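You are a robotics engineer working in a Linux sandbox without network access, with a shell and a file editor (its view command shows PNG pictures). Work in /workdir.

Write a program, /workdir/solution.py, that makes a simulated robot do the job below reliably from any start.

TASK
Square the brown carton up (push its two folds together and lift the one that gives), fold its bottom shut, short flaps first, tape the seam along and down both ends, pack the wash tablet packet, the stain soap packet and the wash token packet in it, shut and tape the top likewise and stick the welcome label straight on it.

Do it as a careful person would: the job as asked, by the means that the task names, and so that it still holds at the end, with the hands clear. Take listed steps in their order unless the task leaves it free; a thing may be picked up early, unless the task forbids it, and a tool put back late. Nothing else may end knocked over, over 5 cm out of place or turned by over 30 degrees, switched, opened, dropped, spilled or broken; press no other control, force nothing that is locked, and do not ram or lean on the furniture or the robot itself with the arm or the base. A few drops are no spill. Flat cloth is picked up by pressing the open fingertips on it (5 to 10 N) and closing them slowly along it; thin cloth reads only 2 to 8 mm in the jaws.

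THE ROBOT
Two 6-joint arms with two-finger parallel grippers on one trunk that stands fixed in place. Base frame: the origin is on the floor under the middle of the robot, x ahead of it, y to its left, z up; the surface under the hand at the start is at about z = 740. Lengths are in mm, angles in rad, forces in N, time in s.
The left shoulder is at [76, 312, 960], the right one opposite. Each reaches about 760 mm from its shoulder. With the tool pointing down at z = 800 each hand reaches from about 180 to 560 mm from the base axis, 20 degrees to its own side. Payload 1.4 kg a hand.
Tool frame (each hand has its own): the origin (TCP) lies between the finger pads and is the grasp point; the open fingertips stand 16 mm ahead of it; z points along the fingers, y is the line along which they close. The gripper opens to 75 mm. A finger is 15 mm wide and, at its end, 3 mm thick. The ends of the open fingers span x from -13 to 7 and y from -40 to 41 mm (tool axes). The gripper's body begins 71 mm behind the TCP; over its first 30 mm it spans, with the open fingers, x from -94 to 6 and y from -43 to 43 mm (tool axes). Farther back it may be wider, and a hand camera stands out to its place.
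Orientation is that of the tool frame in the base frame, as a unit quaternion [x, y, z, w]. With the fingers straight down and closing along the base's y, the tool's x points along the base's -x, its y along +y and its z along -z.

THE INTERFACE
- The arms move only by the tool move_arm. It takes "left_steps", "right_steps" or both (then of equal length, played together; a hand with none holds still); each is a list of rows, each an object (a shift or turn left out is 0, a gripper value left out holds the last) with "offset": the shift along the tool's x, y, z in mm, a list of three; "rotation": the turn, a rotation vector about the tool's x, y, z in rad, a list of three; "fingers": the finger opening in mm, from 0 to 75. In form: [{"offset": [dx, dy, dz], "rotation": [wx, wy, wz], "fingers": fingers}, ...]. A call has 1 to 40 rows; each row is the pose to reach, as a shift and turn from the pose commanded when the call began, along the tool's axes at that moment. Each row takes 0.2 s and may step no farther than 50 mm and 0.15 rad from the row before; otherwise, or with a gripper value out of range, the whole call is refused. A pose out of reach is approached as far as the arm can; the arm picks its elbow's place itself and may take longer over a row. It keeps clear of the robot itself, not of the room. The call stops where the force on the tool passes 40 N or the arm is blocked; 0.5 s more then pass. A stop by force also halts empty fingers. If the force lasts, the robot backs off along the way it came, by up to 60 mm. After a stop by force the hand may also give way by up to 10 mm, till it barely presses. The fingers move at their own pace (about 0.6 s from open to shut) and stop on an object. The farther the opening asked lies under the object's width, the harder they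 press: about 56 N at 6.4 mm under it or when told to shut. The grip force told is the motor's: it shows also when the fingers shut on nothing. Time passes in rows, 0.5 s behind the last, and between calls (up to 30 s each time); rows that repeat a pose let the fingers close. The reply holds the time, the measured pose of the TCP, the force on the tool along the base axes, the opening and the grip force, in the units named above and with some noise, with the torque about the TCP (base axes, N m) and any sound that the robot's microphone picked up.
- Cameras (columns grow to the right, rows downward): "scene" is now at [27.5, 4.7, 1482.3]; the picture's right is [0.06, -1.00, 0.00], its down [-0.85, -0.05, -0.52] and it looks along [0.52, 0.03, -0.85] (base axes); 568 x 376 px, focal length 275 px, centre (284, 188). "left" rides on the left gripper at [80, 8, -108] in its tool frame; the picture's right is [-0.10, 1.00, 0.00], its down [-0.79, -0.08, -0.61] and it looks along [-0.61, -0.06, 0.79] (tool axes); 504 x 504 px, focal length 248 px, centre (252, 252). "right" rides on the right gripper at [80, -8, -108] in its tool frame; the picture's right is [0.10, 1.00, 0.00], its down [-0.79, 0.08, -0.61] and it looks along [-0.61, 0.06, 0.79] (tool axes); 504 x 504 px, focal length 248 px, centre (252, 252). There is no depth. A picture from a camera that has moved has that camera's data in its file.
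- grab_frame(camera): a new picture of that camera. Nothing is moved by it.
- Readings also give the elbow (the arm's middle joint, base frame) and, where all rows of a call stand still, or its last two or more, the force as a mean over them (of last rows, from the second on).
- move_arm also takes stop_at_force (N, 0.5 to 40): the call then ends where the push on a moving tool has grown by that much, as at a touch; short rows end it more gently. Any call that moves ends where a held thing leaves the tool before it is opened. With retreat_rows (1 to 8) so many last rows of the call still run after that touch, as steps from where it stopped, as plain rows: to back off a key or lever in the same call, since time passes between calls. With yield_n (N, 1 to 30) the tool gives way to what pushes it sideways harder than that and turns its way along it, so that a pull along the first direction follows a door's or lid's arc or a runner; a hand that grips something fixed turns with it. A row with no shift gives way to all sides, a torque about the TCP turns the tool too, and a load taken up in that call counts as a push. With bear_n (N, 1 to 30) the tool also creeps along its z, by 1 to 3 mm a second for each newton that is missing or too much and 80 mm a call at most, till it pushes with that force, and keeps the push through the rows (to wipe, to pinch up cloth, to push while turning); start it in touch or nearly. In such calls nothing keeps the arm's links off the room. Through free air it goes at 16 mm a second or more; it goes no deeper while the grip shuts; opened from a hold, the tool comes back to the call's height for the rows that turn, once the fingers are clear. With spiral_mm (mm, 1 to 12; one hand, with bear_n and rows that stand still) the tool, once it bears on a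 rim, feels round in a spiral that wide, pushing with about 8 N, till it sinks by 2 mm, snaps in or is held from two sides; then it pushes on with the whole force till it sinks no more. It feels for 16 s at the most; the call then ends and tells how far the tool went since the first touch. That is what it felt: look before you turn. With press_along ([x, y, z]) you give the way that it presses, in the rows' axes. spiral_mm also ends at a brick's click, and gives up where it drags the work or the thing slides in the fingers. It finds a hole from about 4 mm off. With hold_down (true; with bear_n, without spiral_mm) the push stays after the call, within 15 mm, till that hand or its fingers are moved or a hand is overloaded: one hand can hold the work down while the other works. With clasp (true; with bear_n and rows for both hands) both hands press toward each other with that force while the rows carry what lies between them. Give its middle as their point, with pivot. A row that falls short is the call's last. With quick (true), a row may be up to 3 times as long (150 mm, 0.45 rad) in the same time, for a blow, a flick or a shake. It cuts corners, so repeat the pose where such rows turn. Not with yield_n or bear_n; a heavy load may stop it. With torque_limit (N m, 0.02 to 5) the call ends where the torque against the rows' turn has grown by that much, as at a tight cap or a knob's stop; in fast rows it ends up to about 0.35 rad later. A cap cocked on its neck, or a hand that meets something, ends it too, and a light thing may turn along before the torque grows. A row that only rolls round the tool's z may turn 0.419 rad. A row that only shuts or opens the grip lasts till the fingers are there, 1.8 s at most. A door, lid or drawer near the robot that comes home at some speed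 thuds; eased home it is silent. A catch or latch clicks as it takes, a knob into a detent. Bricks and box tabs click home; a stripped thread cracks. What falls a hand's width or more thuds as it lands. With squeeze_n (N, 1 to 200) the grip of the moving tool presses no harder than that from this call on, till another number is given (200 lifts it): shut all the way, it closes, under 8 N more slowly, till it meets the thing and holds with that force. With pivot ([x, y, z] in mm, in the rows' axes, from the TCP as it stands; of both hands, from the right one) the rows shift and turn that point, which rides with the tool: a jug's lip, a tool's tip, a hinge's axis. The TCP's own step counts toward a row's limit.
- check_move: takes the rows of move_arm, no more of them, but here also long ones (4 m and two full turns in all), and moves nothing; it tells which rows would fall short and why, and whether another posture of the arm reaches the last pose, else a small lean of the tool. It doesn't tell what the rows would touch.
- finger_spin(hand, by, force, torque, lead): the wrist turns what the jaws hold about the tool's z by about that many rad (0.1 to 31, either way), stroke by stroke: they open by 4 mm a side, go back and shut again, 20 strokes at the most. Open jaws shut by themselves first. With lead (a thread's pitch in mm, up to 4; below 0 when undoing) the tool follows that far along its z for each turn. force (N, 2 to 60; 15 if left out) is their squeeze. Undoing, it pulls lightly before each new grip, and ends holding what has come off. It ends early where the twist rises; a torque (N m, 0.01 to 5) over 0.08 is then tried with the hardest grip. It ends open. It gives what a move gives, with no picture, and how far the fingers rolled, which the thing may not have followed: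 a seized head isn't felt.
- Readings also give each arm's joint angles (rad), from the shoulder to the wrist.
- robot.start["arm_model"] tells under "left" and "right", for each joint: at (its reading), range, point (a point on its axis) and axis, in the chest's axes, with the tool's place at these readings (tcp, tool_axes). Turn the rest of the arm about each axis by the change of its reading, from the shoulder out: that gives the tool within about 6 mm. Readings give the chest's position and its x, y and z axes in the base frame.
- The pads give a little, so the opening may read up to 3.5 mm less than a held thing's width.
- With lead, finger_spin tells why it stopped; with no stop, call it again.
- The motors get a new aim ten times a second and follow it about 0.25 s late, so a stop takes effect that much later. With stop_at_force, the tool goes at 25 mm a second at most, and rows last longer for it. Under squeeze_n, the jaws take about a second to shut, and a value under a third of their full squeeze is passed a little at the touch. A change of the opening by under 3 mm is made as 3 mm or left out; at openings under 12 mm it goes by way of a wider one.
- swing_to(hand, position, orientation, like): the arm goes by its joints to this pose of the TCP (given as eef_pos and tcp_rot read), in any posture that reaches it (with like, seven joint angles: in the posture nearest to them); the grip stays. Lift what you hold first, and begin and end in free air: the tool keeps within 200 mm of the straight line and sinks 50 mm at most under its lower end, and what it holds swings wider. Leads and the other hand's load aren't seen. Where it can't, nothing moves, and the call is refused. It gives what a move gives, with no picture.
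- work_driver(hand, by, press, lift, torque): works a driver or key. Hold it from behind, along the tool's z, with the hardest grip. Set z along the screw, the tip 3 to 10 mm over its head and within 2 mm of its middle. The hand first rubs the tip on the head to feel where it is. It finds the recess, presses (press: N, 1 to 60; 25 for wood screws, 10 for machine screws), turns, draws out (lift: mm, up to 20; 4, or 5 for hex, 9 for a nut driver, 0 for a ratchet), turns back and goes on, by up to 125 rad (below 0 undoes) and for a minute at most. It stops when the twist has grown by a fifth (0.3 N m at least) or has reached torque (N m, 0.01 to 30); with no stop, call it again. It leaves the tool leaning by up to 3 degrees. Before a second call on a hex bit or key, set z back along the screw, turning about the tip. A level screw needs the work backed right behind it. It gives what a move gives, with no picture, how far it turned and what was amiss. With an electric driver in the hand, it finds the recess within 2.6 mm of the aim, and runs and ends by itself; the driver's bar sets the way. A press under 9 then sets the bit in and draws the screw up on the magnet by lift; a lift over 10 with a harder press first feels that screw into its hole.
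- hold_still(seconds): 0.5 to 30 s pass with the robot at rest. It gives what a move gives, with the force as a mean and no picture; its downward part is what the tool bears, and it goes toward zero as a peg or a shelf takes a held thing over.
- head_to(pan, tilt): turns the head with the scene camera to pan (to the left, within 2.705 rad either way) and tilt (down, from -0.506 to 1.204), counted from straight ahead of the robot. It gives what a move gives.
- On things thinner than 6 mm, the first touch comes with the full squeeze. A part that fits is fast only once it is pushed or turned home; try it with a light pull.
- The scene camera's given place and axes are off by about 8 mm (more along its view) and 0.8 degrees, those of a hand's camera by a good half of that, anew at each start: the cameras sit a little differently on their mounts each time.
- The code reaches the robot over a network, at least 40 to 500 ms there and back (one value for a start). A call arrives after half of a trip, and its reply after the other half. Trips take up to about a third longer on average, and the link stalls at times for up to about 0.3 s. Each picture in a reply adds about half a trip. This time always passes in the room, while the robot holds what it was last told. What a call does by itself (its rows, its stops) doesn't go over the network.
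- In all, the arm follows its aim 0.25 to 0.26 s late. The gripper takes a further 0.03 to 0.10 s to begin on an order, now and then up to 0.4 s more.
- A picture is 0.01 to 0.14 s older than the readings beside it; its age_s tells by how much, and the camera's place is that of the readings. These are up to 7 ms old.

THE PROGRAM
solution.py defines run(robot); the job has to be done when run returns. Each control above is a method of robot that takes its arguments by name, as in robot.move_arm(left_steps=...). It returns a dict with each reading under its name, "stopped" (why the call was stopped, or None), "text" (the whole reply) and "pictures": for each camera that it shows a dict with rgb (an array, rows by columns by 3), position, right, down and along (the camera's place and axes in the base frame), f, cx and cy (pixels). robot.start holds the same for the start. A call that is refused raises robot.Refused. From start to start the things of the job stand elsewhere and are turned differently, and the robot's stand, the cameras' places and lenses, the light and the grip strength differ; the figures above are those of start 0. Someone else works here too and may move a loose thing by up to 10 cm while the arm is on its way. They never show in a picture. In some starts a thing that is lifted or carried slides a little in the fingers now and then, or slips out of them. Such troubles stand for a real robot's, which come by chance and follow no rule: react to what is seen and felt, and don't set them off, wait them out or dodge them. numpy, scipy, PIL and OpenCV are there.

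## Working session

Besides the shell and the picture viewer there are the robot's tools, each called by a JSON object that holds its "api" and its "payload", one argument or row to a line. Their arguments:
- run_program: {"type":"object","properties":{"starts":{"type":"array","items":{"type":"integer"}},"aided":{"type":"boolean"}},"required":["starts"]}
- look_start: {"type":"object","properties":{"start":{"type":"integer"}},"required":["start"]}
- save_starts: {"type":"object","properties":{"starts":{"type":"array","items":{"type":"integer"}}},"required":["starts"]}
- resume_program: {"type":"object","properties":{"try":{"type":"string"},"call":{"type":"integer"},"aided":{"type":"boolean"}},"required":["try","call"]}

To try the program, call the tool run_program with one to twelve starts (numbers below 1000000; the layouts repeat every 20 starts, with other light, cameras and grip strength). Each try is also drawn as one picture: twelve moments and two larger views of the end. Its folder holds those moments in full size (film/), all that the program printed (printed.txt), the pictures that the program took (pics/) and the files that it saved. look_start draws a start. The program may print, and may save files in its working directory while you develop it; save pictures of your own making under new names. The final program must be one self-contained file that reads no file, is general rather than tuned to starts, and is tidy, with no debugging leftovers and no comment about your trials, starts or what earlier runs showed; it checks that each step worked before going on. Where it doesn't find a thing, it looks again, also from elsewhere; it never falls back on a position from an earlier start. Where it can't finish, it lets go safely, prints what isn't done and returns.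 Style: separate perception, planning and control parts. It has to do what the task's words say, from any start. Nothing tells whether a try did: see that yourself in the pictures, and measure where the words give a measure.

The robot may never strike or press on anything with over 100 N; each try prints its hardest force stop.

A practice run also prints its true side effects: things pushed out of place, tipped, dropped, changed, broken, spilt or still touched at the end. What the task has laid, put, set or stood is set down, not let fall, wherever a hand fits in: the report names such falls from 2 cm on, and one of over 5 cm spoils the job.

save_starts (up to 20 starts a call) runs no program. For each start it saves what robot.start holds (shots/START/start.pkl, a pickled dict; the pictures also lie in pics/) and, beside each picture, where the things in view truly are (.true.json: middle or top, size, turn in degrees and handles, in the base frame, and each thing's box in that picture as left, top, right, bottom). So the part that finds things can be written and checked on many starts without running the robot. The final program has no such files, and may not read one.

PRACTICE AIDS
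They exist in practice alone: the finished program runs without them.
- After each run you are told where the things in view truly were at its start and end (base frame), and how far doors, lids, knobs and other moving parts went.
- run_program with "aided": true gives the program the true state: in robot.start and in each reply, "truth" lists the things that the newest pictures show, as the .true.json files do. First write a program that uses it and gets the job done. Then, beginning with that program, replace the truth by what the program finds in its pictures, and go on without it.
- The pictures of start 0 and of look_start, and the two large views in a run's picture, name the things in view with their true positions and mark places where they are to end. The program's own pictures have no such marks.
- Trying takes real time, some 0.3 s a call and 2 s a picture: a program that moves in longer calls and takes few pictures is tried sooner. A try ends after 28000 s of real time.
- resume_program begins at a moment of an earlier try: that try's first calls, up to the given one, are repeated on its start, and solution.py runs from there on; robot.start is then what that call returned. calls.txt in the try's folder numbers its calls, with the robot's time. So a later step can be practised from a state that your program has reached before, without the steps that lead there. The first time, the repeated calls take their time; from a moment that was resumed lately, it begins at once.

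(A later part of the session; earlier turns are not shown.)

View /tmp/a.png

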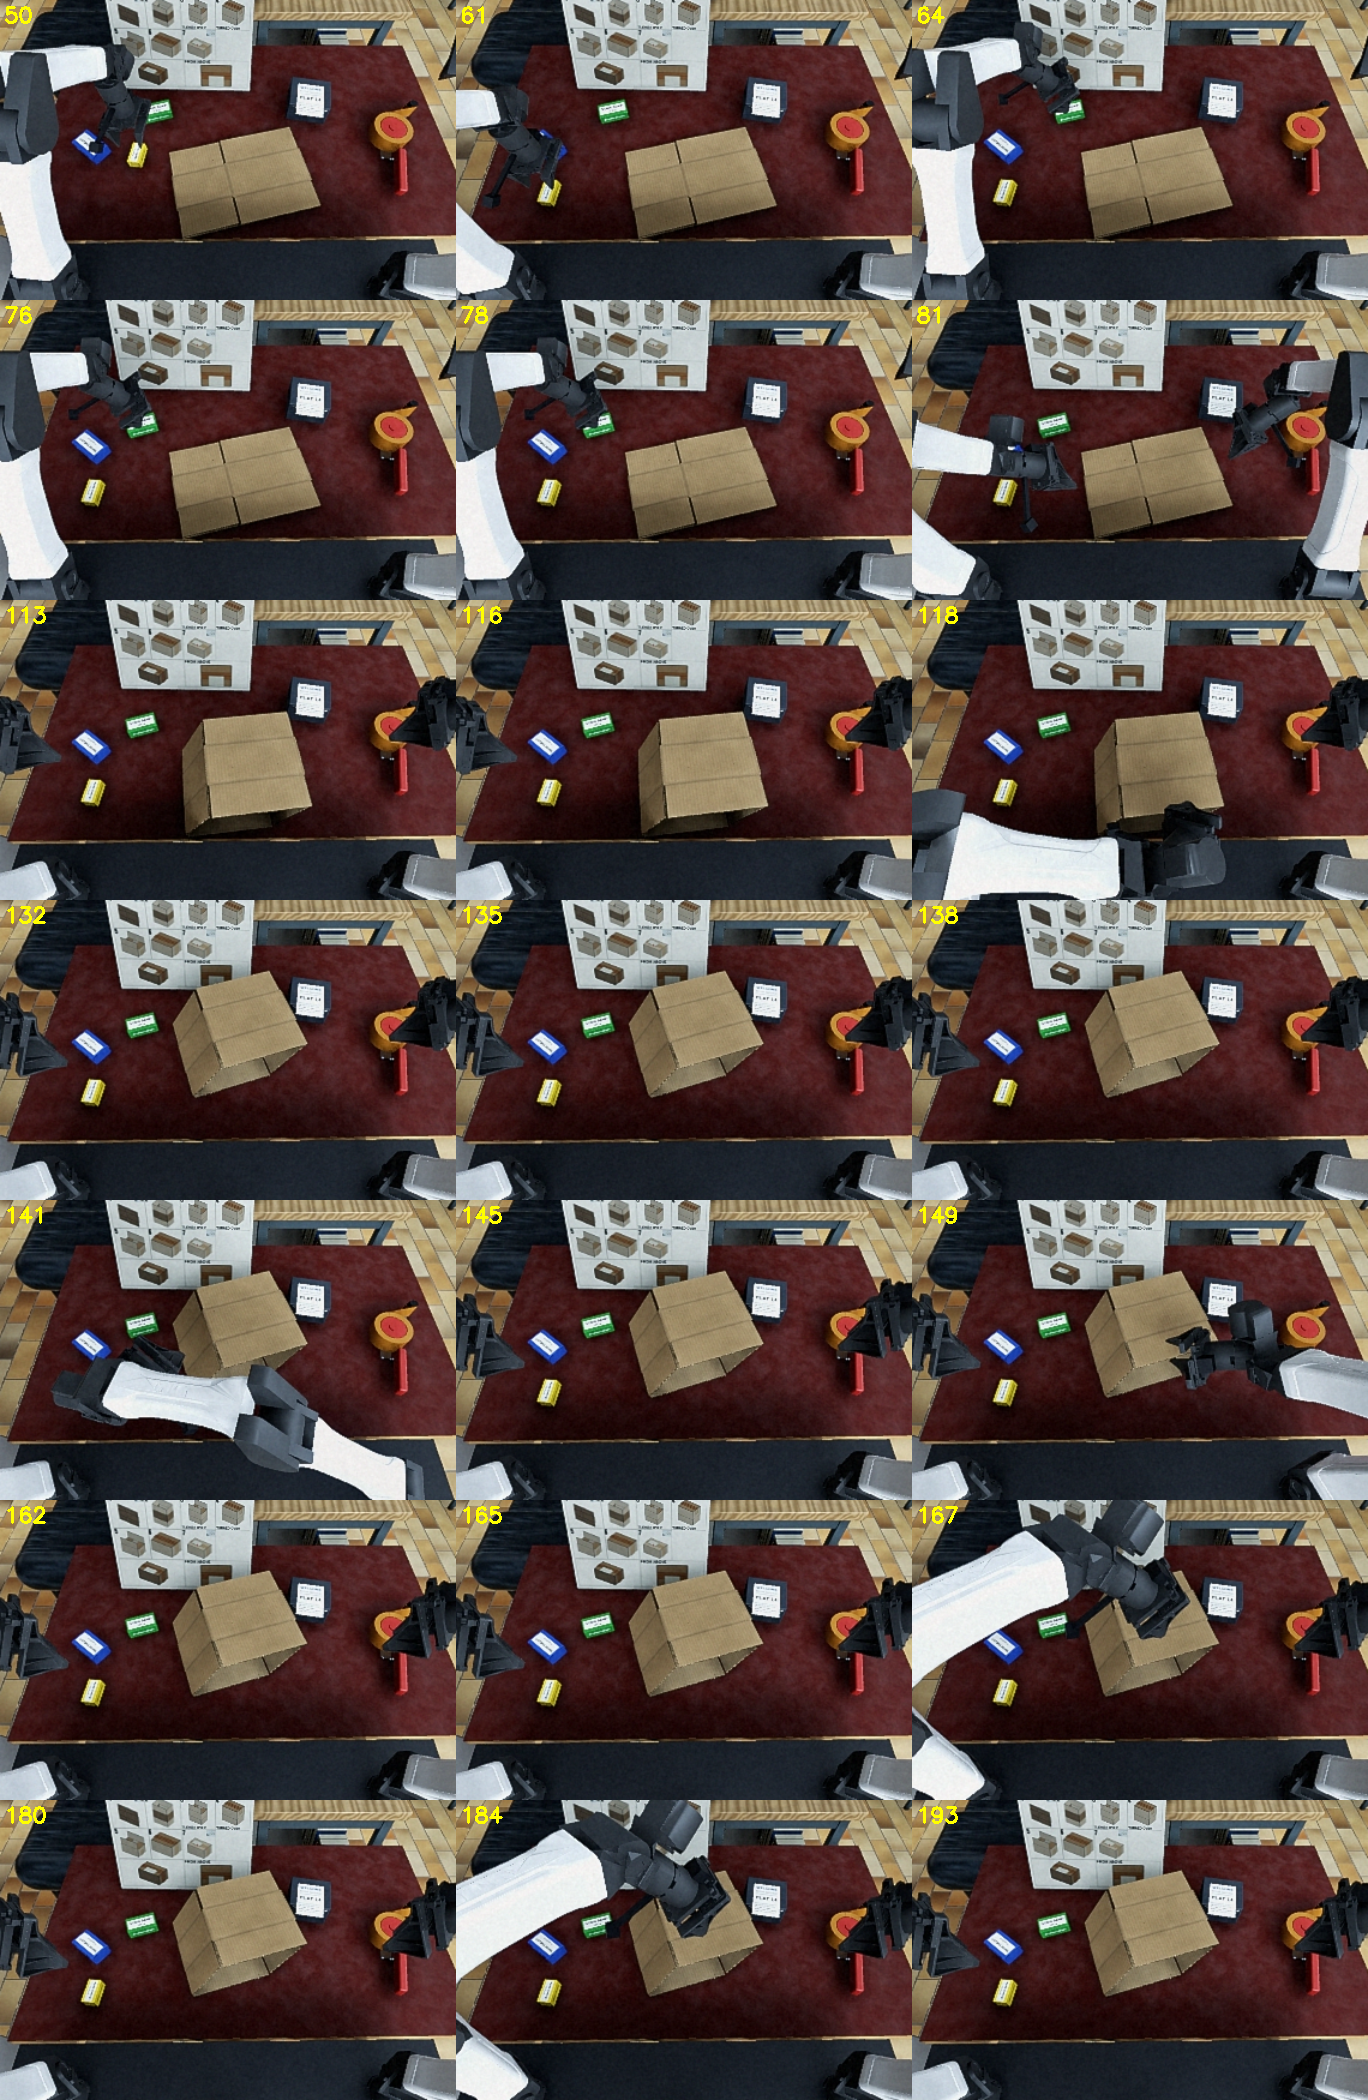

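{"api": "save_starts", "payload": {
  "starts": [127,128,129,132,136,137]
}}

```text
shots/127: start.pkl, pics/000_scene.true.json, pics/000_right.true.json, pics/000_left.true.json
shots/128: start.pkl, pics/000_scene.true.json, pics/000_right.true.json, pics/000_left.true.json
shots/129: start.pkl, pics/000_scene.true.json, pics/000_right.true.json, pics/000_left.true.json
shots/132: start.pkl, pics/000_scene.true.json, pics/000_right.true.json, pics/000_left.true.json
shots/136: start.pkl, pics/000_scene.true.json, pics/000_right.true.json, pics/000_left.true.json
shots/137: start.pkl, pics/000_scene.true.json, pics/000_right.true.json, pics/000_left.true.json
```

```bash
cd /workdir/dev; cat ../src/c_things.py ../src/f_finders.py; ls ../runs/136_start129/pics | sed -n 24,75p | tr '\n' ' '
```

```text
# ======================================================================================================================
# Models: the things of the job
# ======================================================================================================================

TABLE = 740.0
LONG, SHORT, BOARD, FLAP = 220.0, 150.0, 3.0, 75.0          # the carton's walls and flaps
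LONG_HINGE, SHORT_HINGE = 50.7, 46.7                        # the flaps' creases, from the middle of the walls
ON_FLAPS, ON_BOTTOM = LONG_HINGE + FLAP + 0.7, LONG_HINGE + 2.0     # height of the middle of a standing carton
FLOOR = BOARD / 2 - SHORT_HINGE                             # its inside floor, from that middle


def carton_blocks(pose, corner=np.pi / 2, upper=0, lower=0):
    """Walls and flaps of the carton, whose frame has x along the seam and z along the tube.

    `corner` is the angle between its walls; `upper` and `lower` tell how far the flaps are folded in, going round
    from the long one at +y to the short one at +x.
    """
    c, s = SHORT / 2 * np.cos(corner), SHORT / 2 * np.sin(corner)
    folds = np.array([[-LONG / 2 - c, s, 0], [LONG / 2 - c, s, 0], [LONG / 2 + c, -s, 0], [-LONG / 2 + c, -s, 0]])
    blocks = []
    for i in range(4):
        a, b = folds[i], folds[(i + 1) % 4]
        length, hinge = np.linalg.norm(b - a), (LONG_HINGE, SHORT_HINGE)[i % 2]
        wall = pose @ frame((a + b) / 2, EZ, b - a) @ shift(0, BOARD / 2, 0)
        blocks.append(Block(wall, (length, BOARD, 2 * hinge), "wall"))
        for up, angles, end in ((1, upper, "upper"), (-1, lower, "lower")):
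            crease = wall @ shift(0, 0, up * hinge)
            flap = crease @ turn(EX, up * np.resize(angles, 4)[i]) @ shift(0, 0, up * (FLAP / 2 + 0.7))
            blocks.append(Block(flap, (length - 6, BOARD, FLAP), end + " flap"))
    return blocks


ROBOT_BLOCKS = [Block(shift(0, 0, 725), (310, 870, 250), "trunk"), Block(shift(-55, 0, 1150), (100, 90, 700), "neck"),
                Block(shift(55, 300, 925), (100, 100, 160), "shoulder"), Block(shift(55, -300, 925), (100, 100, 160), "shoulder")]
TABLE_BLOCK = Block(shift(700, 0, TABLE - 50), (1100, 2000, 100), "table")


class Thing:
    """A thing that rests on the table: its visible blocks, their colours and the height of its frame."""
    doubt = ()          # how uncertain the numbers of its shape are, if it has any
    red_parts = 0       # so many of its first parts may look like the table
    weight = width = 0.0

    def __init__(self, name, level, colours, parts, bulk=None, period=np.pi):
        self.name, self.level, self.colours, self.period = name, level, colours, period
        self.parts, self.bulk = parts, bulk or parts        # parts are fitted to pictures; bulk is kept clear of
        self.size = 2 * parts[0].half

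    def outline(self, pose, change=()):
        return [b.carried(pose) for b in self.parts]

    def blocks(self, pose):
        return [b.carried(pose) for b in self.bulk]

    def balls(self):
        return np.concatenate([b.balls(35) for b in self.bulk])

    def hull(self):
        """Balls that stand for it while it is carried."""
        return self.balls()

    def reshape(self, change):
        """Take over a change of shape that a fit has found."""


class Carton(Thing):
    """The carton. Its frame lies on the table under its middle, with x along the long walls."""
    name, level, colours, period = "carton", TABLE, ["card", "tape"], np.pi

    def __init__(self, stance="lying", corner=2, upper=0):
        self.stance = stance                                        # "lying", "on flaps", "on end" or "on bottom"
        self.shape = np.r_[corner, np.resize(upper, 4)] * DEG       # angle between the walls, folds of the upper flaps
        self.doubt = np.full(5, 1e-3)

    def expect(self, corner=None, long=None, short=None):
        """Note what angles a step should have left, each as (degrees, give or take)."""
        for where, told in (([0], corner), ([1, 3], long), ([2, 4], short)):
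            if told:
                self.shape[where], self.doubt[where] = told[0] * DEG, told[1] * DEG

    def middle(self, corner=None):
        """Its own frame (x along the seam, z along the tube) from the frame on the table."""
        if self.stance == "lying":
            height = BOARD + SHORT / 2 * np.sin(self.shape[0] if corner is None else corner)
            return shift(0, 0, height) @ turn(EX, -np.pi / 2)
        if self.stance == "on end":
            return shift(FLAP / 2, 0, LONG / 2 + BOARD) @ turn(EY, np.pi / 2)
        return shift(0, 0, ON_FLAPS if self.stance == "on flaps" else ON_BOTTOM)

    def outline(self, pose, change=()):
        shape = self.shape + (change if len(change) else 0)
        lower_flaps = np.pi / 2 * (self.stance == "on bottom")
        return carton_blocks(pose @ self.middle(shape[0]), shape[0], shape[1:], lower_flaps)

    def reshape(self, change):
        self.shape, self.doubt = self.shape + change, np.minimum(self.doubt, 3 * DEG)

    def flat(self):
        return self.shape[0] < 12 * DEG

    blocks = outline
    parts = bulk = property(lambda self: self.outline(np.eye(4)))


def nearest_like(goal, pose):
    """Of the carton's two like poses at a goal, the one that is turned least from a pose."""
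    return goal if goal[:2, 0] @ pose[:2, 0] > 0 else goal @ turn(EZ, np.pi)


def facing_ahead(pose):
    """Of the carton's two like poses, the one whose x points away from the robot."""
    return pose if pose[0, 0] > 0 else pose @ turn(EZ, np.pi)


def facing_right(pose):
    """Of the carton's two like poses, the one whose x points to the right."""
    return pose if pose[1, 0] < 0 else pose @ turn(EZ, np.pi)


class Packet(Thing):
    weight, squeeze = 1.0, 14.0

    def __init__(self, name, colour, size):
        super().__init__(name, TABLE + size[2] / 2, [colour], [Block(np.eye(4), size)])
        self.width, self.opening = size[1], min(OPEN, size[1] + 22)

    def rolled(self):
        """The same packet lying on its next long side."""
        return Packet(self.name, self.colours[0], self.size[[0, 2, 1]])


TABLETS, SOAP, TOKENS = PACKETS = [Packet("wash tablet packet", "blue", (88, 54, 36)), Packet("stain soap packet", "green", (84, 50, 30)),
                                   Packet("wash token packet", "yellow", (62, 34, 30))]
LEAFLET = Thing("leaflet", TABLE, ["white"], [Block(turn(EY, 29.5 * DEG) @ shift(2, 0, 152), (4, 420, 304))], period=2 * np.pi)
LEAFLET.bulk = [Block(turn(EY, 29.5 * DEG) @ shift(30, 0, 152), (60, 420, 304))]

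# The label's frame has y along its length, toward the back of the feeder over whose front it hangs.
LABEL = Thing("label", TABLE + 75, ["white"], [Block(np.eye(4), (76, 114, 0.6))])
LABEL.bulk = LABEL.parts + [Block(shift(0, 26, -38), (120, 118, 75))]
FEEDER = Thing("label feeder", LABEL.level, [], LABEL.parts + [Block(shift(0, 30, -38), (118, 108, 73))])
LABEL_FACE = [(x, y, 0) for x in np.linspace(-30, 30, 7) for y in np.linspace(-20, 50, 8)]
PEELED = Thing("peeled label", TABLE + ON_BOTTOM + LONG_HINGE + 2, ["white"], LABEL.parts)


class Gun(Thing):
    """The tape gun. Its frame lies at the middle of its outline: x toward the head, y toward the side of the roll."""
    weight, squeeze, width, opening, red_parts = 4.7, 200.0, 22.0, 60.0, 2
    handle_top = [(x, -16, 15) for x in range(-140, -45, 8)]

    def __init__(self):
        handle, roll = Block(shift(-92, -16, 0), (120, self.width, 30)), shift(35, 10, 0)
        rim = [Block(roll @ turn(EZ, k * np.pi / 10) @ shift(46.5, 0, 0), (15, 16.4, 48)) for k in range(20)]
        super().__init__("tape gun", TABLE + 29, ["tape", "red"], [handle, Block(roll, (68, 68, 44))] + rim,
                         [handle, Block(roll, (100, 100, 56)), Block(shift(110, -32, 0), (78, 60, 58))], 2 * np.pi)

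    def hull(self):
        return np.array([(x, -18, 0, 17) for x in (-140, -110, -80)]
                        + [(35 + 28 * np.cos(a), 10 + 28 * np.sin(a), 0, 30) for a in np.arange(8) * np.pi / 4]
                        + [(x, y, z, 14) for x, y in ((135, -48), (112, -24), (85, -40), (85, -5)) for z in (-15, 15)])


GUN, ROLLER, ROLLER_RADIUS = Gun(), np.array([135, -48, 0.0]), 12.0


# ======================================================================================================================
# Perception: finding the things
# ======================================================================================================================

COLOURS = {     # least and greatest brightness, redness, yellowness and, where it matters, glow
    "table": ((1.8, 0.42, -0.2, 0), (2.9, 1.2, 0.14, 2.68)),
    "red": ((2.0, 0.42, -0.25, 2.72), (3.3, 2.5, 0.22, 4)),
    "card": ((2.2, -0.02, 0.15), (3.25, 0.25, 0.44)),
    "tape": ((2.2, 0.2, 0.47), (3.15, 0.75, 1.1)),
    "white": ((3.05, -0.14, -0.14), (4, 0.09, 0.11)),
    "blue": ((1.8, -1.3, -1.4), (3.2, -0.28, -0.42)),
    "green": ((1.8, -1.5, 0.2), (3.2, -0.42, 1.1)),
    "yellow": ((2.3, -0.12, 0.5), (3.4, 0.17, 1.8)),
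    "blue in the carton": ((1.6, -1.3, -1.4), (3.2, 0, -0.25)),
    "green in the carton": ((1.6, -1.5, 0.1), (3.2, -0.3, 1.4)),
    "yellow in the carton": ((1.9, -0.1, 0.85), (3.3, 0.5, 2.2))}


def coloured(view, colours):
    return np.any([cv2.inRange(view.tones[..., :len(COLOURS[c][0])], *COLOURS[c]) for c in colours], 0) & ~view.hidden


def overexposure(views):
    """By how much a camera is brighter than a middling one, judged by the dark red table in its views."""
    tones = np.concatenate([tone_and_glow(view.rgb).reshape(-1, 4) for view in views])
    table = tones[(tones[:, 0] > 1.7) & (tones[:, 1] > 0.35) & (np.abs(tones[:, 2]) < 0.25)]
    return float(np.median(table[:, [0, 3]].mean(1))) - 2.41 if len(table) > 4000 else 0.0


def patches(mask, bridge=1):
    """The pixels of each connected patch of a mask, largest first; gaps of some pixels are bridged."""
    labels, _ = ndimage.label(cv2.dilate(np.uint8(mask), np.ones((bridge, bridge))))
    labels *= mask
    sizes = np.bincount(labels.ravel())[1:]
    return [np.argwhere(labels == k + 1)[:, ::-1] for k in np.argsort(-sizes)[:12] if sizes[k] >= 12]


def filled(view, pixels, mask=None):
    """Mask of the convex hull of some pixels, drawn into a given mask or a new one."""
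    mask = np.zeros(view.size[::-1], np.uint8) if mask is None else mask
    return cv2.fillConvexPoly(mask, cv2.convexHull(np.int32(8 * np.clip(pixels, -3000, 3000))), 1, shift=3)


def silhouette(view, blocks):
    mask = np.zeros(view.size[::-1], np.uint8)
    for block in blocks:
        if (carry(inv(view.pose), block.corners())[:, 2] > 0).all():
            filled(view, view.project(block.corners()), mask)
    return mask > 0


def open_to_view(view, blocks):
    return ~view.hidden & ~silhouette(view, list(blocks) + ROBOT_BLOCKS[:1])


def find_table(view):
    """Corners of the part of the table top that the view shows."""
    found = patches(ndimage.binary_opening(coloured(view, ["table"]), iterations=2), 3)
    if not found or len(found[0]) < 4000:
        raise Trouble("the table is not in sight")
    pixels = np.concatenate([patch for patch in found if len(patch) > 1000])        # the things may cut it in two
    return cv2.convexHull(np.float32(view.on_level(pixels, TABLE)[:, :2]))[:, 0]


def inside(table, points):
    """How far points lie within the table's rim."""
    rim = ConvexHull(table).equations
    return -(np.asarray(points)[..., :2] @ rim[:, :2].T + rim[:, 2]).max(-1)


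def overlaid(view, thing, patch, known, yaw, level):
    """Share of overlap and pose of a thing that is shifted, at one yaw, until its silhouette covers a patch best."""
    def middle(mask):
        moments = cv2.moments(np.uint8(mask))
        return np.array([moments["m10"], moments["m01"]]) / max(moments["m00"], 1)

    def drawn():
        return silhouette(view, thing.outline(pose)) & known

    centre = middle(patch)
    spot = view.on_level(centre, level)
    pose = flat_pose(*spot[:2], thing.level, yaw)
    for _ in range(2):
        mask = drawn()
        pose = shift(spot - view.on_level(middle(mask) if mask.any() else centre, level)) @ pose
    x, y, w, h = cv2.boundingRect(np.uint8(patch))
    reach, window = 2 + max(w, h) // 6, np.s_[max(0, y - h // 2):y + h + h // 2, max(0, x - w // 2):x + w + w // 2]
    shifts = np.moveaxis(np.mgrid[-reach:reach + 1, -reach:reach + 1][::-1], 0, -1)
    common = cv2.matchTemplate(np.pad(np.float32(patch[window]), reach), np.float32(drawn()[window]), cv2.TM_CCORR)
    best = np.unravel_index(np.argmax(common - 0.5 * np.sum(shifts ** 2, -1)), common.shape)
    pose = shift(view.on_level(centre + shifts[best], level) - spot) @ pose
    mask = drawn()
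    return (mask & patch).sum() / (mask | patch).sum(), pose


def rough_poses(view, thing, table, behind=()):
    """Poses at which a thing's silhouette covers a patch of its colours, each with the share of overlap; best first."""
    corners = np.concatenate([b.corners() for b in thing.parts])
    top = thing.level + corners[:, 2].max()
    space = np.array([(x, y, z) for x, y in table for z in (TABLE, top)])
    mask = coloured(view, thing.colours)
    if np.all(carry(inv(view.pose), space)[:, 2] > 0):
        mask &= filled(view, view.project(space)) > 0
    known = open_to_view(view, behind)
    scale = view.f / (view.pose[2, 3] - top + 100)
    if isinstance(thing, Packet):
        near = ndimage.distance_transform_edt(~mask) < 8 * scale + 1
        for pixels in patches(coloured(view, ["white"])):
            if len(pixels) < 5000 * scale ** 2 and near[pixels[:, 1], pixels[:, 0]].mean() > 0.1:
                mask[pixels[:, 1], pixels[:, 0]] = True
    found = []
    bridge = 2 + int(scale * (20 if thing is GUN else 6 if isinstance(thing, Packet) else 0))
    for pixels in patches(mask & known, bridge)[:4]:
        patch = filled(view, pixels) > 0
        if len(thing.parts) > 1:
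            patch[:] = False
            patch[pixels[:, 1], pixels[:, 0]] = True
        patch &= known
        tried = [overlaid(view, thing, patch, known, yaw, (thing.level + top) / 2) for yaw in np.arange(0, thing.period - 1e-3, 7.5 * DEG)]
        scores = np.array([score for score, _ in tried])
        found += [tried[k] for k in np.flatnonzero((scores >= np.roll(scores, 1)) & (scores > np.roll(scores, -1)))]
    least = 20 if isinstance(thing, Carton) else -30        # floors and furniture beyond the table may look like card
    return sorted([f for f in found if inside(table, place(f[1])) > least], key=lambda f: -f[0])


def slid(pose, x):
    """A pose shifted over the table by x[0], x[1] and turned about the vertical through it by x[2]."""
    return moved_to(turn(EZ, x[2]) @ pose, place(pose) + [x[0], x[1], 0])


def refine(views, thing, pose, behind=()):
    """Fit a thing's outline to the views, from a pose nearby. Returns a mark up to 2, pose and change of shape."""
    cameras = [view.pose for view in views]
    x, _, share = fit_outline(views, lambda x: (thing.outline(slid(pose, x), x[3:]), cameras),
                              np.r_[8, 8, 0.12, thing.doubt], None, behind, tries=150)
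    right, seen = 0, 1
    for view in views:
        blocks = thing.outline(slid(pose, x), x[3:])
        drawn = silhouette(view, blocks) & open_to_view(view, [*behind, *blocks[:thing.red_parts]])
        right, seen = right + np.sum(drawn & ~coloured(view, ["table"])), seen + drawn.sum()
    return share + right / seen, slid(pose, x), x[3:]


def sighted(view, thing, pose):
    """A thing's pose as a hand's camera sees it from close by, or None. Its height is left free to take up the hand's own error."""
    def moved(x):
        return shift(0, 0, x[3]) @ slid(pose, x)

    x, _, share = fit_outline([view], lambda x: (thing.outline(moved(x)), [view.pose]), [8, 8, 0.1, 6], tries=200)
    return moved(x) if share > 0.8 else None


def camera_error(view, blocks):
    """The correction of a hand camera's pose that lays the outline of some blocks close by on the picture."""
    x, _, share = fit_outline([view], lambda x: (blocks, [view.pose @ twist(x)]), [6, 6, 6, 0.015, 0.015, 0.015], tries=200)
    return twist(x * (share > 0.6))


def seen_grip(views, thing, hand, grip):
    """The grip on a thing that may have slid or turned between the pads, from the scene's view and the hand's."""
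    def fit(tilt):
        def slipped(x):
            return grip @ shift(x[:3]) @ turn(EY, tilt + x[3])

        def model(x):
            return thing.outline(hand @ inv(slipped(x))), [shift(x[4:]) @ views[0].pose, views[1].pose]

        x, _, share = fit_outline(views, model, [7, 1, 2, 0.1, 3, 3, 3], tries=150)
        return share - abs(tilt) / 8, slipped(x)

    mark, seen = max(map(fit, np.array([0, -6, 6, -14, 14, -23, 23, -32, 32]) * DEG), key=lambda found: found[0])
    return seen if mark > 0.58 else grip


def find(views, thing, table, behind=(), last=None):
    """Pose, change of shape and mark of a thing, sought by its colours and where it was last; None if not seen."""
    if last is not None:
        spots = carry(last, thing.balls()[:, :3])
        views = sorted(views, key=lambda view: -view.shows(spots, behind).mean().round(1))
    for lead in views[:1] if last is not None and isinstance(thing, Carton) else views:     # a small thing may be hidden from some
        mark, pose, change = best_fit(lead, views, thing, table, behind, last)
        if mark > 1.35:
            return pose, change, mark
    return None


def best_fit(lead, views, thing, table, behind, last):
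    """Mark, pose and change of shape of the best fit to some views, from a last pose and from those that one view suggests."""
    guesses = [] if last is None else [last]
    rough = rough_poses(lead, thing, table, behind)
    for overlap, pose in rough[:4]:
        if last is not None:
            pose = pose @ turn(EZ, wrap(yaw_of(pose) - yaw_of(last), thing.period) - yaw_of(pose) + yaw_of(last))
        elif isinstance(thing, Carton) and thing.flat():
            pose = bottom_first(lead, pose)
        elif thing is LABEL and pose[0, 1] < 0:
            pose = pose @ turn(EZ, np.pi)
        repeated = any(np.less(gap_between(pose, g), (12, 0.15)).all() for g in guesses)
        if overlap > max(0.3, rough[0][0] - 0.12) and not repeated:
            guesses.append(pose)
    fits = [refine(views, thing, pose, behind) for pose in guesses]
    if thing is GUN:        # its round roll fits at any yaw, so a new pose has to show the handle
        fits = [fit for fit, pose in zip(fits, guesses)
                if pose is last or colour_share(views, carry(fit[1], GUN.handle_top), ["red"], behind) > 0.5]

    def merit(fit):
        return fit[0] if last is None else fit[0] + 0.1 * (fit is fits[0]) - 0.2 * (gap_between(last, fit[1])[0] > 150)

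    return max(fits, key=merit, default=(0, 0, 0))


def bottom_first(view, flat):
    """The flat carton's pose with x toward the fold that gives; a slit lies a short wall's width from the other."""
    def slit_darkness(pose):
        points = carry(pose, [((SHORT - LONG) / 2 + dx, y, 9) for dx in range(-14, 15, 2) for y in (-110, -90, -70, 70, 90, 110)])
        tones = tone(view.sample(view.rgb, view.project(points)))[:, 0].reshape(-1, 6)
        return (np.median(tones, 0) - tones.min(0)) @ view.shows(points, ROBOT_BLOCKS).reshape(-1, 6).all(0)
    return max((flat, flat @ turn(EZ, np.pi)), key=slit_darkness)


def level_frame(scene_view, hand_views, poses):
    """Settle heights and slopes, which rays alone leave open, by the things that lie on the table.

    Returns a correction of all poses, a further one of the scene camera, and the things' poses.
    """
    things, middle = list(poses), shift(450, 0, TABLE)

    def unpack(x):
        common = middle @ twist(np.r_[0, 0, x[:3], 0]) @ inv(middle)
        return common, twist(x[3:9]), {t: slid(poses[t], d) for t, d in zip(things, x[9:].reshape(-1, 3))}

    def model(x, count):
        common, camera, placed = unpack(x)
        cameras = [common @ v.pose for v in hand_views] + [common @ scene_view.pose @ camera]
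        return [b for t in things for b in t.outline(placed[t])], cameras[:count]

    def together(y):
        return np.r_[y[:3], np.zeros(6), np.tile([y[3], y[4], 0], len(things))]

    rough, _, _ = fit_outline(hand_views, lambda y: model(together(y), len(hand_views)), [8, 0.015, 0.015, 5, 5], rounds=2, tries=100)
    spread = np.r_[8, 0.015, 0.015, 5, 5, 8, 0.01, 0.01, 0.01, np.tile([8, 8, 0.1], len(things))]
    x, _, _ = fit_outline(hand_views + [scene_view], lambda x: model(x, None), spread, together(rough), rounds=4, tries=30)
    return unpack(x)


027_left.png 029_left.json 029_left.png 031_left.json 031_left.png 035_right.json 035_right.png 038_right.json 038_right.png 040_right.json 040_right.png 043_right.json 043_right.png 045_right.json 045_right.png 047_right.json 047_right.png 050_right.json 050_right.png 052_right.json 052_right.png 055_right.json 055_right.png 057_right.json 057_right.png 062_scene.json 062_scene.png 063_left.json 063_left.png 075_scene.json 075_scene.png 076_left.json 076_left.png 078_scene.json 078_scene.png 079_left.json 079_left.png 092_scene.json 092_scene.png 093_left.json 093_left.png 094_scene.json 094_scene.png 097_scene.json 097_scene.png 098_left.json 098_left.png 099_right.json 099_right.png 133_scene.json 133_scene.png 134_left.json 
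```

```bash
cd /workdir/dev; cat ../src/r_job.py ../src/w_run.py ../src/t_packets.py; sed -n 112,135p ../runs/136_start129/calls.txt
```

```text
# ======================================================================================================================
# The job
# ======================================================================================================================


class Worker:
    """What all steps share: the scene, the arms, the eyes, and ways of getting hands to a thing."""

    def __init__(self, robot):
        self.scene, self.carton = Scene(), Carton()
        self.control = Control(robot, self.scene)
        self.eyes = Eyes(self.control, self.carton)
        self.left, self.right = self.arms = self.control.arms
        self.stations = None
        self.taken_from = {}        # for each thing, the poses from which it has been picked up

    def around(self, *things):
        """The blocks to keep off while working on some things."""
        return self.scene.blocks(things + ("table",))

    def span(self):
        """How far the two hands' fingertips are from each other."""
        return np.linalg.norm(self.left.tip() - self.right.tip())

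    def ways(self, moves, work, *things):
        return {move.arm: move.path(work, self.around(*things)) for move in moves}

    def mark(self, moves, work, *things):
        return min(move.best(work, self.around(*things), None, HOPELESS)[0] for move in moves)

    def low_route(self, thing, goal):
        """The way of a small thing to a goal: just over the table or, if packets are in the way, just over them."""
        scene, start = self.scene, self.scene.poses[thing]
        low = (thing, self.carton) if self.carton.flat() else (thing,)
        way = shift(0, 0, 14) @ slide_route(thing, start, goal, self.around(*low), scene.table, 20)
        if clearance(carry_balls(way[1:-1], thing.balls()), self.around(*low)).min() < 5:
            way = shift(0, 0, 48) @ slide_route(thing, start, goal, self.around(*low, *PACKETS), scene.table, 20)
        return np.r_[start[None], way, goal[None]]

    def go_to_start(self, paths, opening):
        """Bring hands to where their paths begin; a hand that is in the way goes to rest first."""
        control = self.control
        for arm, path in paths.items():
            needed = arm.balls(arm.joints(path if arm.other not in paths else path[:1])).reshape(-1, 4)
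            if ball_gap(needed, arm.other.balls()) < 40:
                control.travel(arm.other, rest_pose(arm.other))
            control.travel(arm, path[0], opening[arm] if isinstance(opening, dict) else opening)

    def take(self, arm, thing, pose):
        """Close a hand on a packet or the gun at a tool pose."""
        control = self.control
        control.follow({arm: pose}, 10)
        control.settle({arm: pose})
        control.grip([arm], 0, squeeze_n=thing.squeeze)
        if not -7 < arm.width - thing.width < 5:
            control.grip([arm], OPEN)
            control.lift([arm], 60)
            self.eyes.locate(thing)
            raise Trouble("the %s was missed" % thing.name)
        self.taken_from.setdefault(thing, []).append(self.scene.poses.pop(thing))
        meant, reached = inv(self.taken_from[thing][-1]) @ np.array([pose, arm.pose()])
        arm.holding = thing
        arm.grip = moved_to(meant, [reached[0, 3], meant[1, 3], reached[2, 3]])     # the jaws centre it

    def set_down(self, arm, goal, opening):
        """Lower what a hand holds from just above a pose until it stands, and let go."""
        control, thing, pose = self.control, arm.holding, goal @ arm.grip
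        control.settle({arm: shift(0, 0, 12) @ pose}, 3)
        control.follow({arm: shift(0, 0, -12) @ control.aim(arm)}, 5)
        if arm.emptied():
            raise Trouble("the %s has slipped out of the hand" % thing.name)
        arm.holding, self.scene.poses[thing] = None, goal
        control.follow({arm: arm.pressing(pose, -EZ)}, 5)
        control.grip([arm], opening)

    def put_back(self, arm):
        """Lay what a hand holds down where it was picked up."""
        control, thing = self.control, arm.holding
        spot = self.taken_from[thing][-1]
        control.travel(arm, shift(0, 0, 70) @ spot @ arm.grip, step=25)
        control.follow({arm: shift(0, 0, 12) @ spot @ arm.grip}, 10)
        self.set_down(arm, spot, thing.opening)
        control.lift([arm], 70)
        self.eyes.confirm(thing, [arm])

    def carrying_mark(self, arm, thing, spot):
        """How easy it is for a hand to take a packet or the gun to a spot."""
        if gap_between(spot, self.scene.poses[thing])[0] == 0:
            return 1.0
        return self.mark([carrying_move(arm, thing, self.low_route(thing, spot))], HERE, thing)

    def carry_low(self, arm, thing, spot):
        """Take a packet or the gun to a spot, hardly lifting it."""
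        def plan(pose):
            return self.ways([carrying_move(arm, thing, self.low_route(thing, spot))], HERE, thing)

        path = self.approach(thing, plan, thing.opening)[arm]
        self.take(arm, thing, path[1])
        self.control.follow({arm: np.r_[path[2:-2], [shift(0, 0, 14) @ spot @ arm.grip]]}, 15)
        self.set_down(arm, spot, thing.opening)
        self.control.lift([arm], 60)

    def approach(self, thing, plan, opening=0.0):
        """Go to the start of the paths that plan(pose of the thing) gives, and see that the thing is still there."""
        for _ in range(4):
            pose = self.scene.poses[thing]
            paths = plan(pose)
            self.go_to_start(paths, opening)
            if not self.eyes.glance(thing, paths):
                self.eyes.locate(thing)
            elif np.less(gap_between(pose, self.scene.poses[thing]), (10, 0.09)).all():
                return {arm: self.scene.poses[thing] @ inv(pose) @ path for arm, path in paths.items()}
        raise Trouble("the %s does not stay where it is seen" % thing.name)

    def approach_carton(self, moves, facing, opening=0.0):
        """Approach the standing carton for some moves, whose frame is its middle, facing a given way."""
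        carton = self.carton
        return self.approach(carton, lambda pose: self.ways(moves, facing(pose) @ carton.middle(), carton), opening)


def part(paths, which):
    return {arm: path[which] for arm, path in paths.items()}


def dragging(arm, path, load):
    """Commands that press the fingertips down along a path and overcome the friction of what they drag."""
    ahead = unit(np.gradient(place(path @ TIP), axis=0) + 1e-6)
    load *= min(1, 65 / gap_between(arm.pressing(path, load * (0.5 * ahead - EZ)), path)[0].max())     # or the robot halts
    return np.r_[arm.pressing(path[:1], -load * EZ), arm.pressing(path, load * (0.5 * ahead - EZ))]


class Job(PacketWork, TapeWork, LabelWork):
    """The steps in their order. Each checks its result and can be begun again after trouble."""

    def steps(self):
        packing = [("pack the " + packet.name, functools.partial(self.pack, packet)) for packet in PACKETS]
        return [("find the things", self.eyes.survey), ("make room", self.make_room),
                ("square the carton up", self.square_up), ("stand the carton up", self.stand_up),
                ("fold the bottom shut", self.fold_shut), ("tape the bottom", self.tape_seam),
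                ("turn the carton over", self.turn_over), *packing,
                ("fold the top shut", self.fold_shut), ("tape the top", self.tape_seam),
                ("put the tape gun back", self.return_gun), ("stick the label on", self.stick_label)]

    def make_room(self):
        self.stations = Stations(self.scene, self.arms, self.carton)
        self.clear_packets()

    def attempt(self, name, step):
        """Do a step, beginning it again after trouble. Returns whether it is done."""
        self.scene.body_room = BODY_ROOM
        for again in range(7):
            try:
                if again:
                    self.recover()
                if self.stations and set(self.eyes.review()) & set(PACKETS):
                    self.clear_packets()
                step()
                return True
            except Exception as trouble:
                print("Trouble (%s): %s." % (name, trouble))
                self.scene.body_room += 8 * ("robot's body" in str(trouble))
        return False

    def let_go(self):
        """Get the hands off the work and put down what they hold, but for the label. Returns what they have lost."""
        control, lost = self.control, []
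        for arm in self.arms:
            if arm.emptied():
                lost.append(arm.holding)
                arm.holding = None
            if clearance(arm.balls(), self.scene.blocks()) < 15:
                control.ease_off(arm, None if arm.holding else {arm: max(arm.width, 20)})
        for arm in self.arms:
            if arm.holding not in (None, PEELED):
                with contextlib.suppress(Trouble):
                    control.travel(arm.other, rest_pose(arm.other))
                self.put_back(arm)
        return lost

    def recover(self):
        """Free the hands and look for the things again."""
        for thing in self.let_go():
            try:
                self.eyes.locate(thing)
            except Trouble:
                if thing is GUN:        # a packet may have fallen into the carton
                    raise
        if self.stations:
            with contextlib.suppress(Trouble):      # a step that may have tipped the carton looks for it in all stances
                pose = self.eyes.locate(self.carton)
                folded = self.carton.shape[[2, 4]].min() > 45 * DEG
                if folded and not seam_taped(self.eyes.views, pose @ self.carton.middle()):
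                    for arm in self.arms:
                        self.gauge_long_flap(arm)

    def withdraw(self):
        """Leave the hands empty and clear of everything."""
        for action in (self.let_go, functools.partial(self.eyes.stand_back, rest_pose, OPEN)):
            try:
                action()
            except Exception as trouble:
                print("Trouble (clear the hands): %s." % trouble)


def run(robot):
    job = Job(robot)
    steps = job.steps()
    while steps and job.attempt(*steps[0]):
        del steps[0]
    job.withdraw()
    print("Not done: %s." % ", ".join(name for name, _ in steps) if steps else "Done.")


class PacketWork(CartonWork):
    """Moving the packets out of the way, and into the carton."""

    def clear_packets(self):
        for packet in sorted(set(PACKETS) & set(self.scene.poses), key=lambda packet: self.scene.poses[packet][0, 3]):
            self.park(packet)

    def park(self, packet):
        """See to it that a packet lies where the left hand can take it from above, and off the stations."""
        for load in (4, 6, 8, 9, 9, 9, 9, 9):       # in case it has to be dragged, and the fingertips slip on it
            getting_there = functools.partial(self.carrying_mark, self.left, packet)
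            spot = parking_spot(self.left, packet, self.scene, self.stations, getting_there)
            if spot is None:
                self.drag_packet(packet, load)
            elif gap_between(spot, self.scene.poses[packet])[0] > 0:
                self.carry_low(self.left, packet, spot)
            else:
                return
            self.eyes.confirm(packet, [self.left])
        raise Trouble("the %s cannot be got out of the way" % packet.name)

    def pack(self, packet):
        """Put a packet in the carton, unless it has got there already, and see it there."""
        arm, carton = self.left, self.carton
        if packet in self.scene.poses:
            self.crosswise()
            self.lower_in(packet)
        else:
            work = facing_right(self.scene.poses[carton]) @ carton.middle()
            self.control.travel(arm, self.ways([packing_move(arm, packet)], work, carton)[arm][0], 0)
        self.eyes.confirm(carton, [arm])
        if not any(shows_inside(view, packet, self.scene.poses[carton] @ carton.middle()) for view in self.eyes.views):
            self.eyes.locate(packet)
            raise Trouble("the %s is not in the carton" % packet.name)

    def lower_in(self, packet):
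        arm, control, carton = self.left, self.control, self.carton
        if self.mark([picking_move(arm, packet)], self.scene.poses[packet], packet) < -0.8:
            self.park(packet)
        picking = [picking_move(arm, packet)]
        path = self.approach(packet, lambda pose: self.ways(picking, pose, packet), packet.opening)[arm]
        self.take(arm, packet, path[1])
        control.follow({arm: path[0]}, 12)
        path = self.approach_carton([packing_move(arm, packet)], facing_right, None)[arm]
        control.settle({arm: path[0]}, 2.5)
        control.follow({arm: path[1:-1]}, 12)
        self.set_down(arm, path[-1] @ inv(arm.grip), packet.width + 9)
        del self.scene.poses[packet]
        if packet is TABLETS:
            push = self.ways([stowing_move(arm)], facing_right(self.scene.poses[carton]) @ carton.middle(), carton)[arm]
            control.follow({arm: push[0]}, 8)
            control.grip([arm], 0)
            control.follow({arm: push[1:]}, 6)
        control.follow({arm: path[-2::-1]}, 12)

    def drag_packet(self, packet, load):
        arm, control = self.left, self.control

        def plan(pose):
            return self.ways([dragging_move(arm, packet, dragging_route(arm, packet, self.scene))], HERE, packet)

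        path = self.approach(packet, plan)[arm]
        control.follow({arm: path[1]}, 10)
        control.follow({arm: dragging(arm, path[1:-1], load)}, 10)
        control.lift([arm])
        self.scene.poses[packet] = shift(place(path[-2]) - place(path[1])) @ self.scene.poses[packet]


112 178.1 s move_arm
113 178.1 s grab_frame
114 178.3 s grab_frame
115 178.4 s grab_frame
116 182.4 s grab_frame
117 186.8 s move_arm
118 186.9 s grab_frame
119 187.0 s grab_frame
120 189.0 s move_arm
121 189.8 s move_arm
122 191.6 s move_arm
123 192.4 s move_arm
124 194.6 s move_arm
125 201.4 s move_arm
126 202.4 s move_arm
127 204.2 s move_arm
128 206.6 s move_arm
129 207.8 s move_arm
130 209.0 s move_arm
131 211.4 s move_arm
132 211.5 s grab_frame
133 211.8 s grab_frame
134 212.0 s grab_frame
135 216.1 s grab_frame
```

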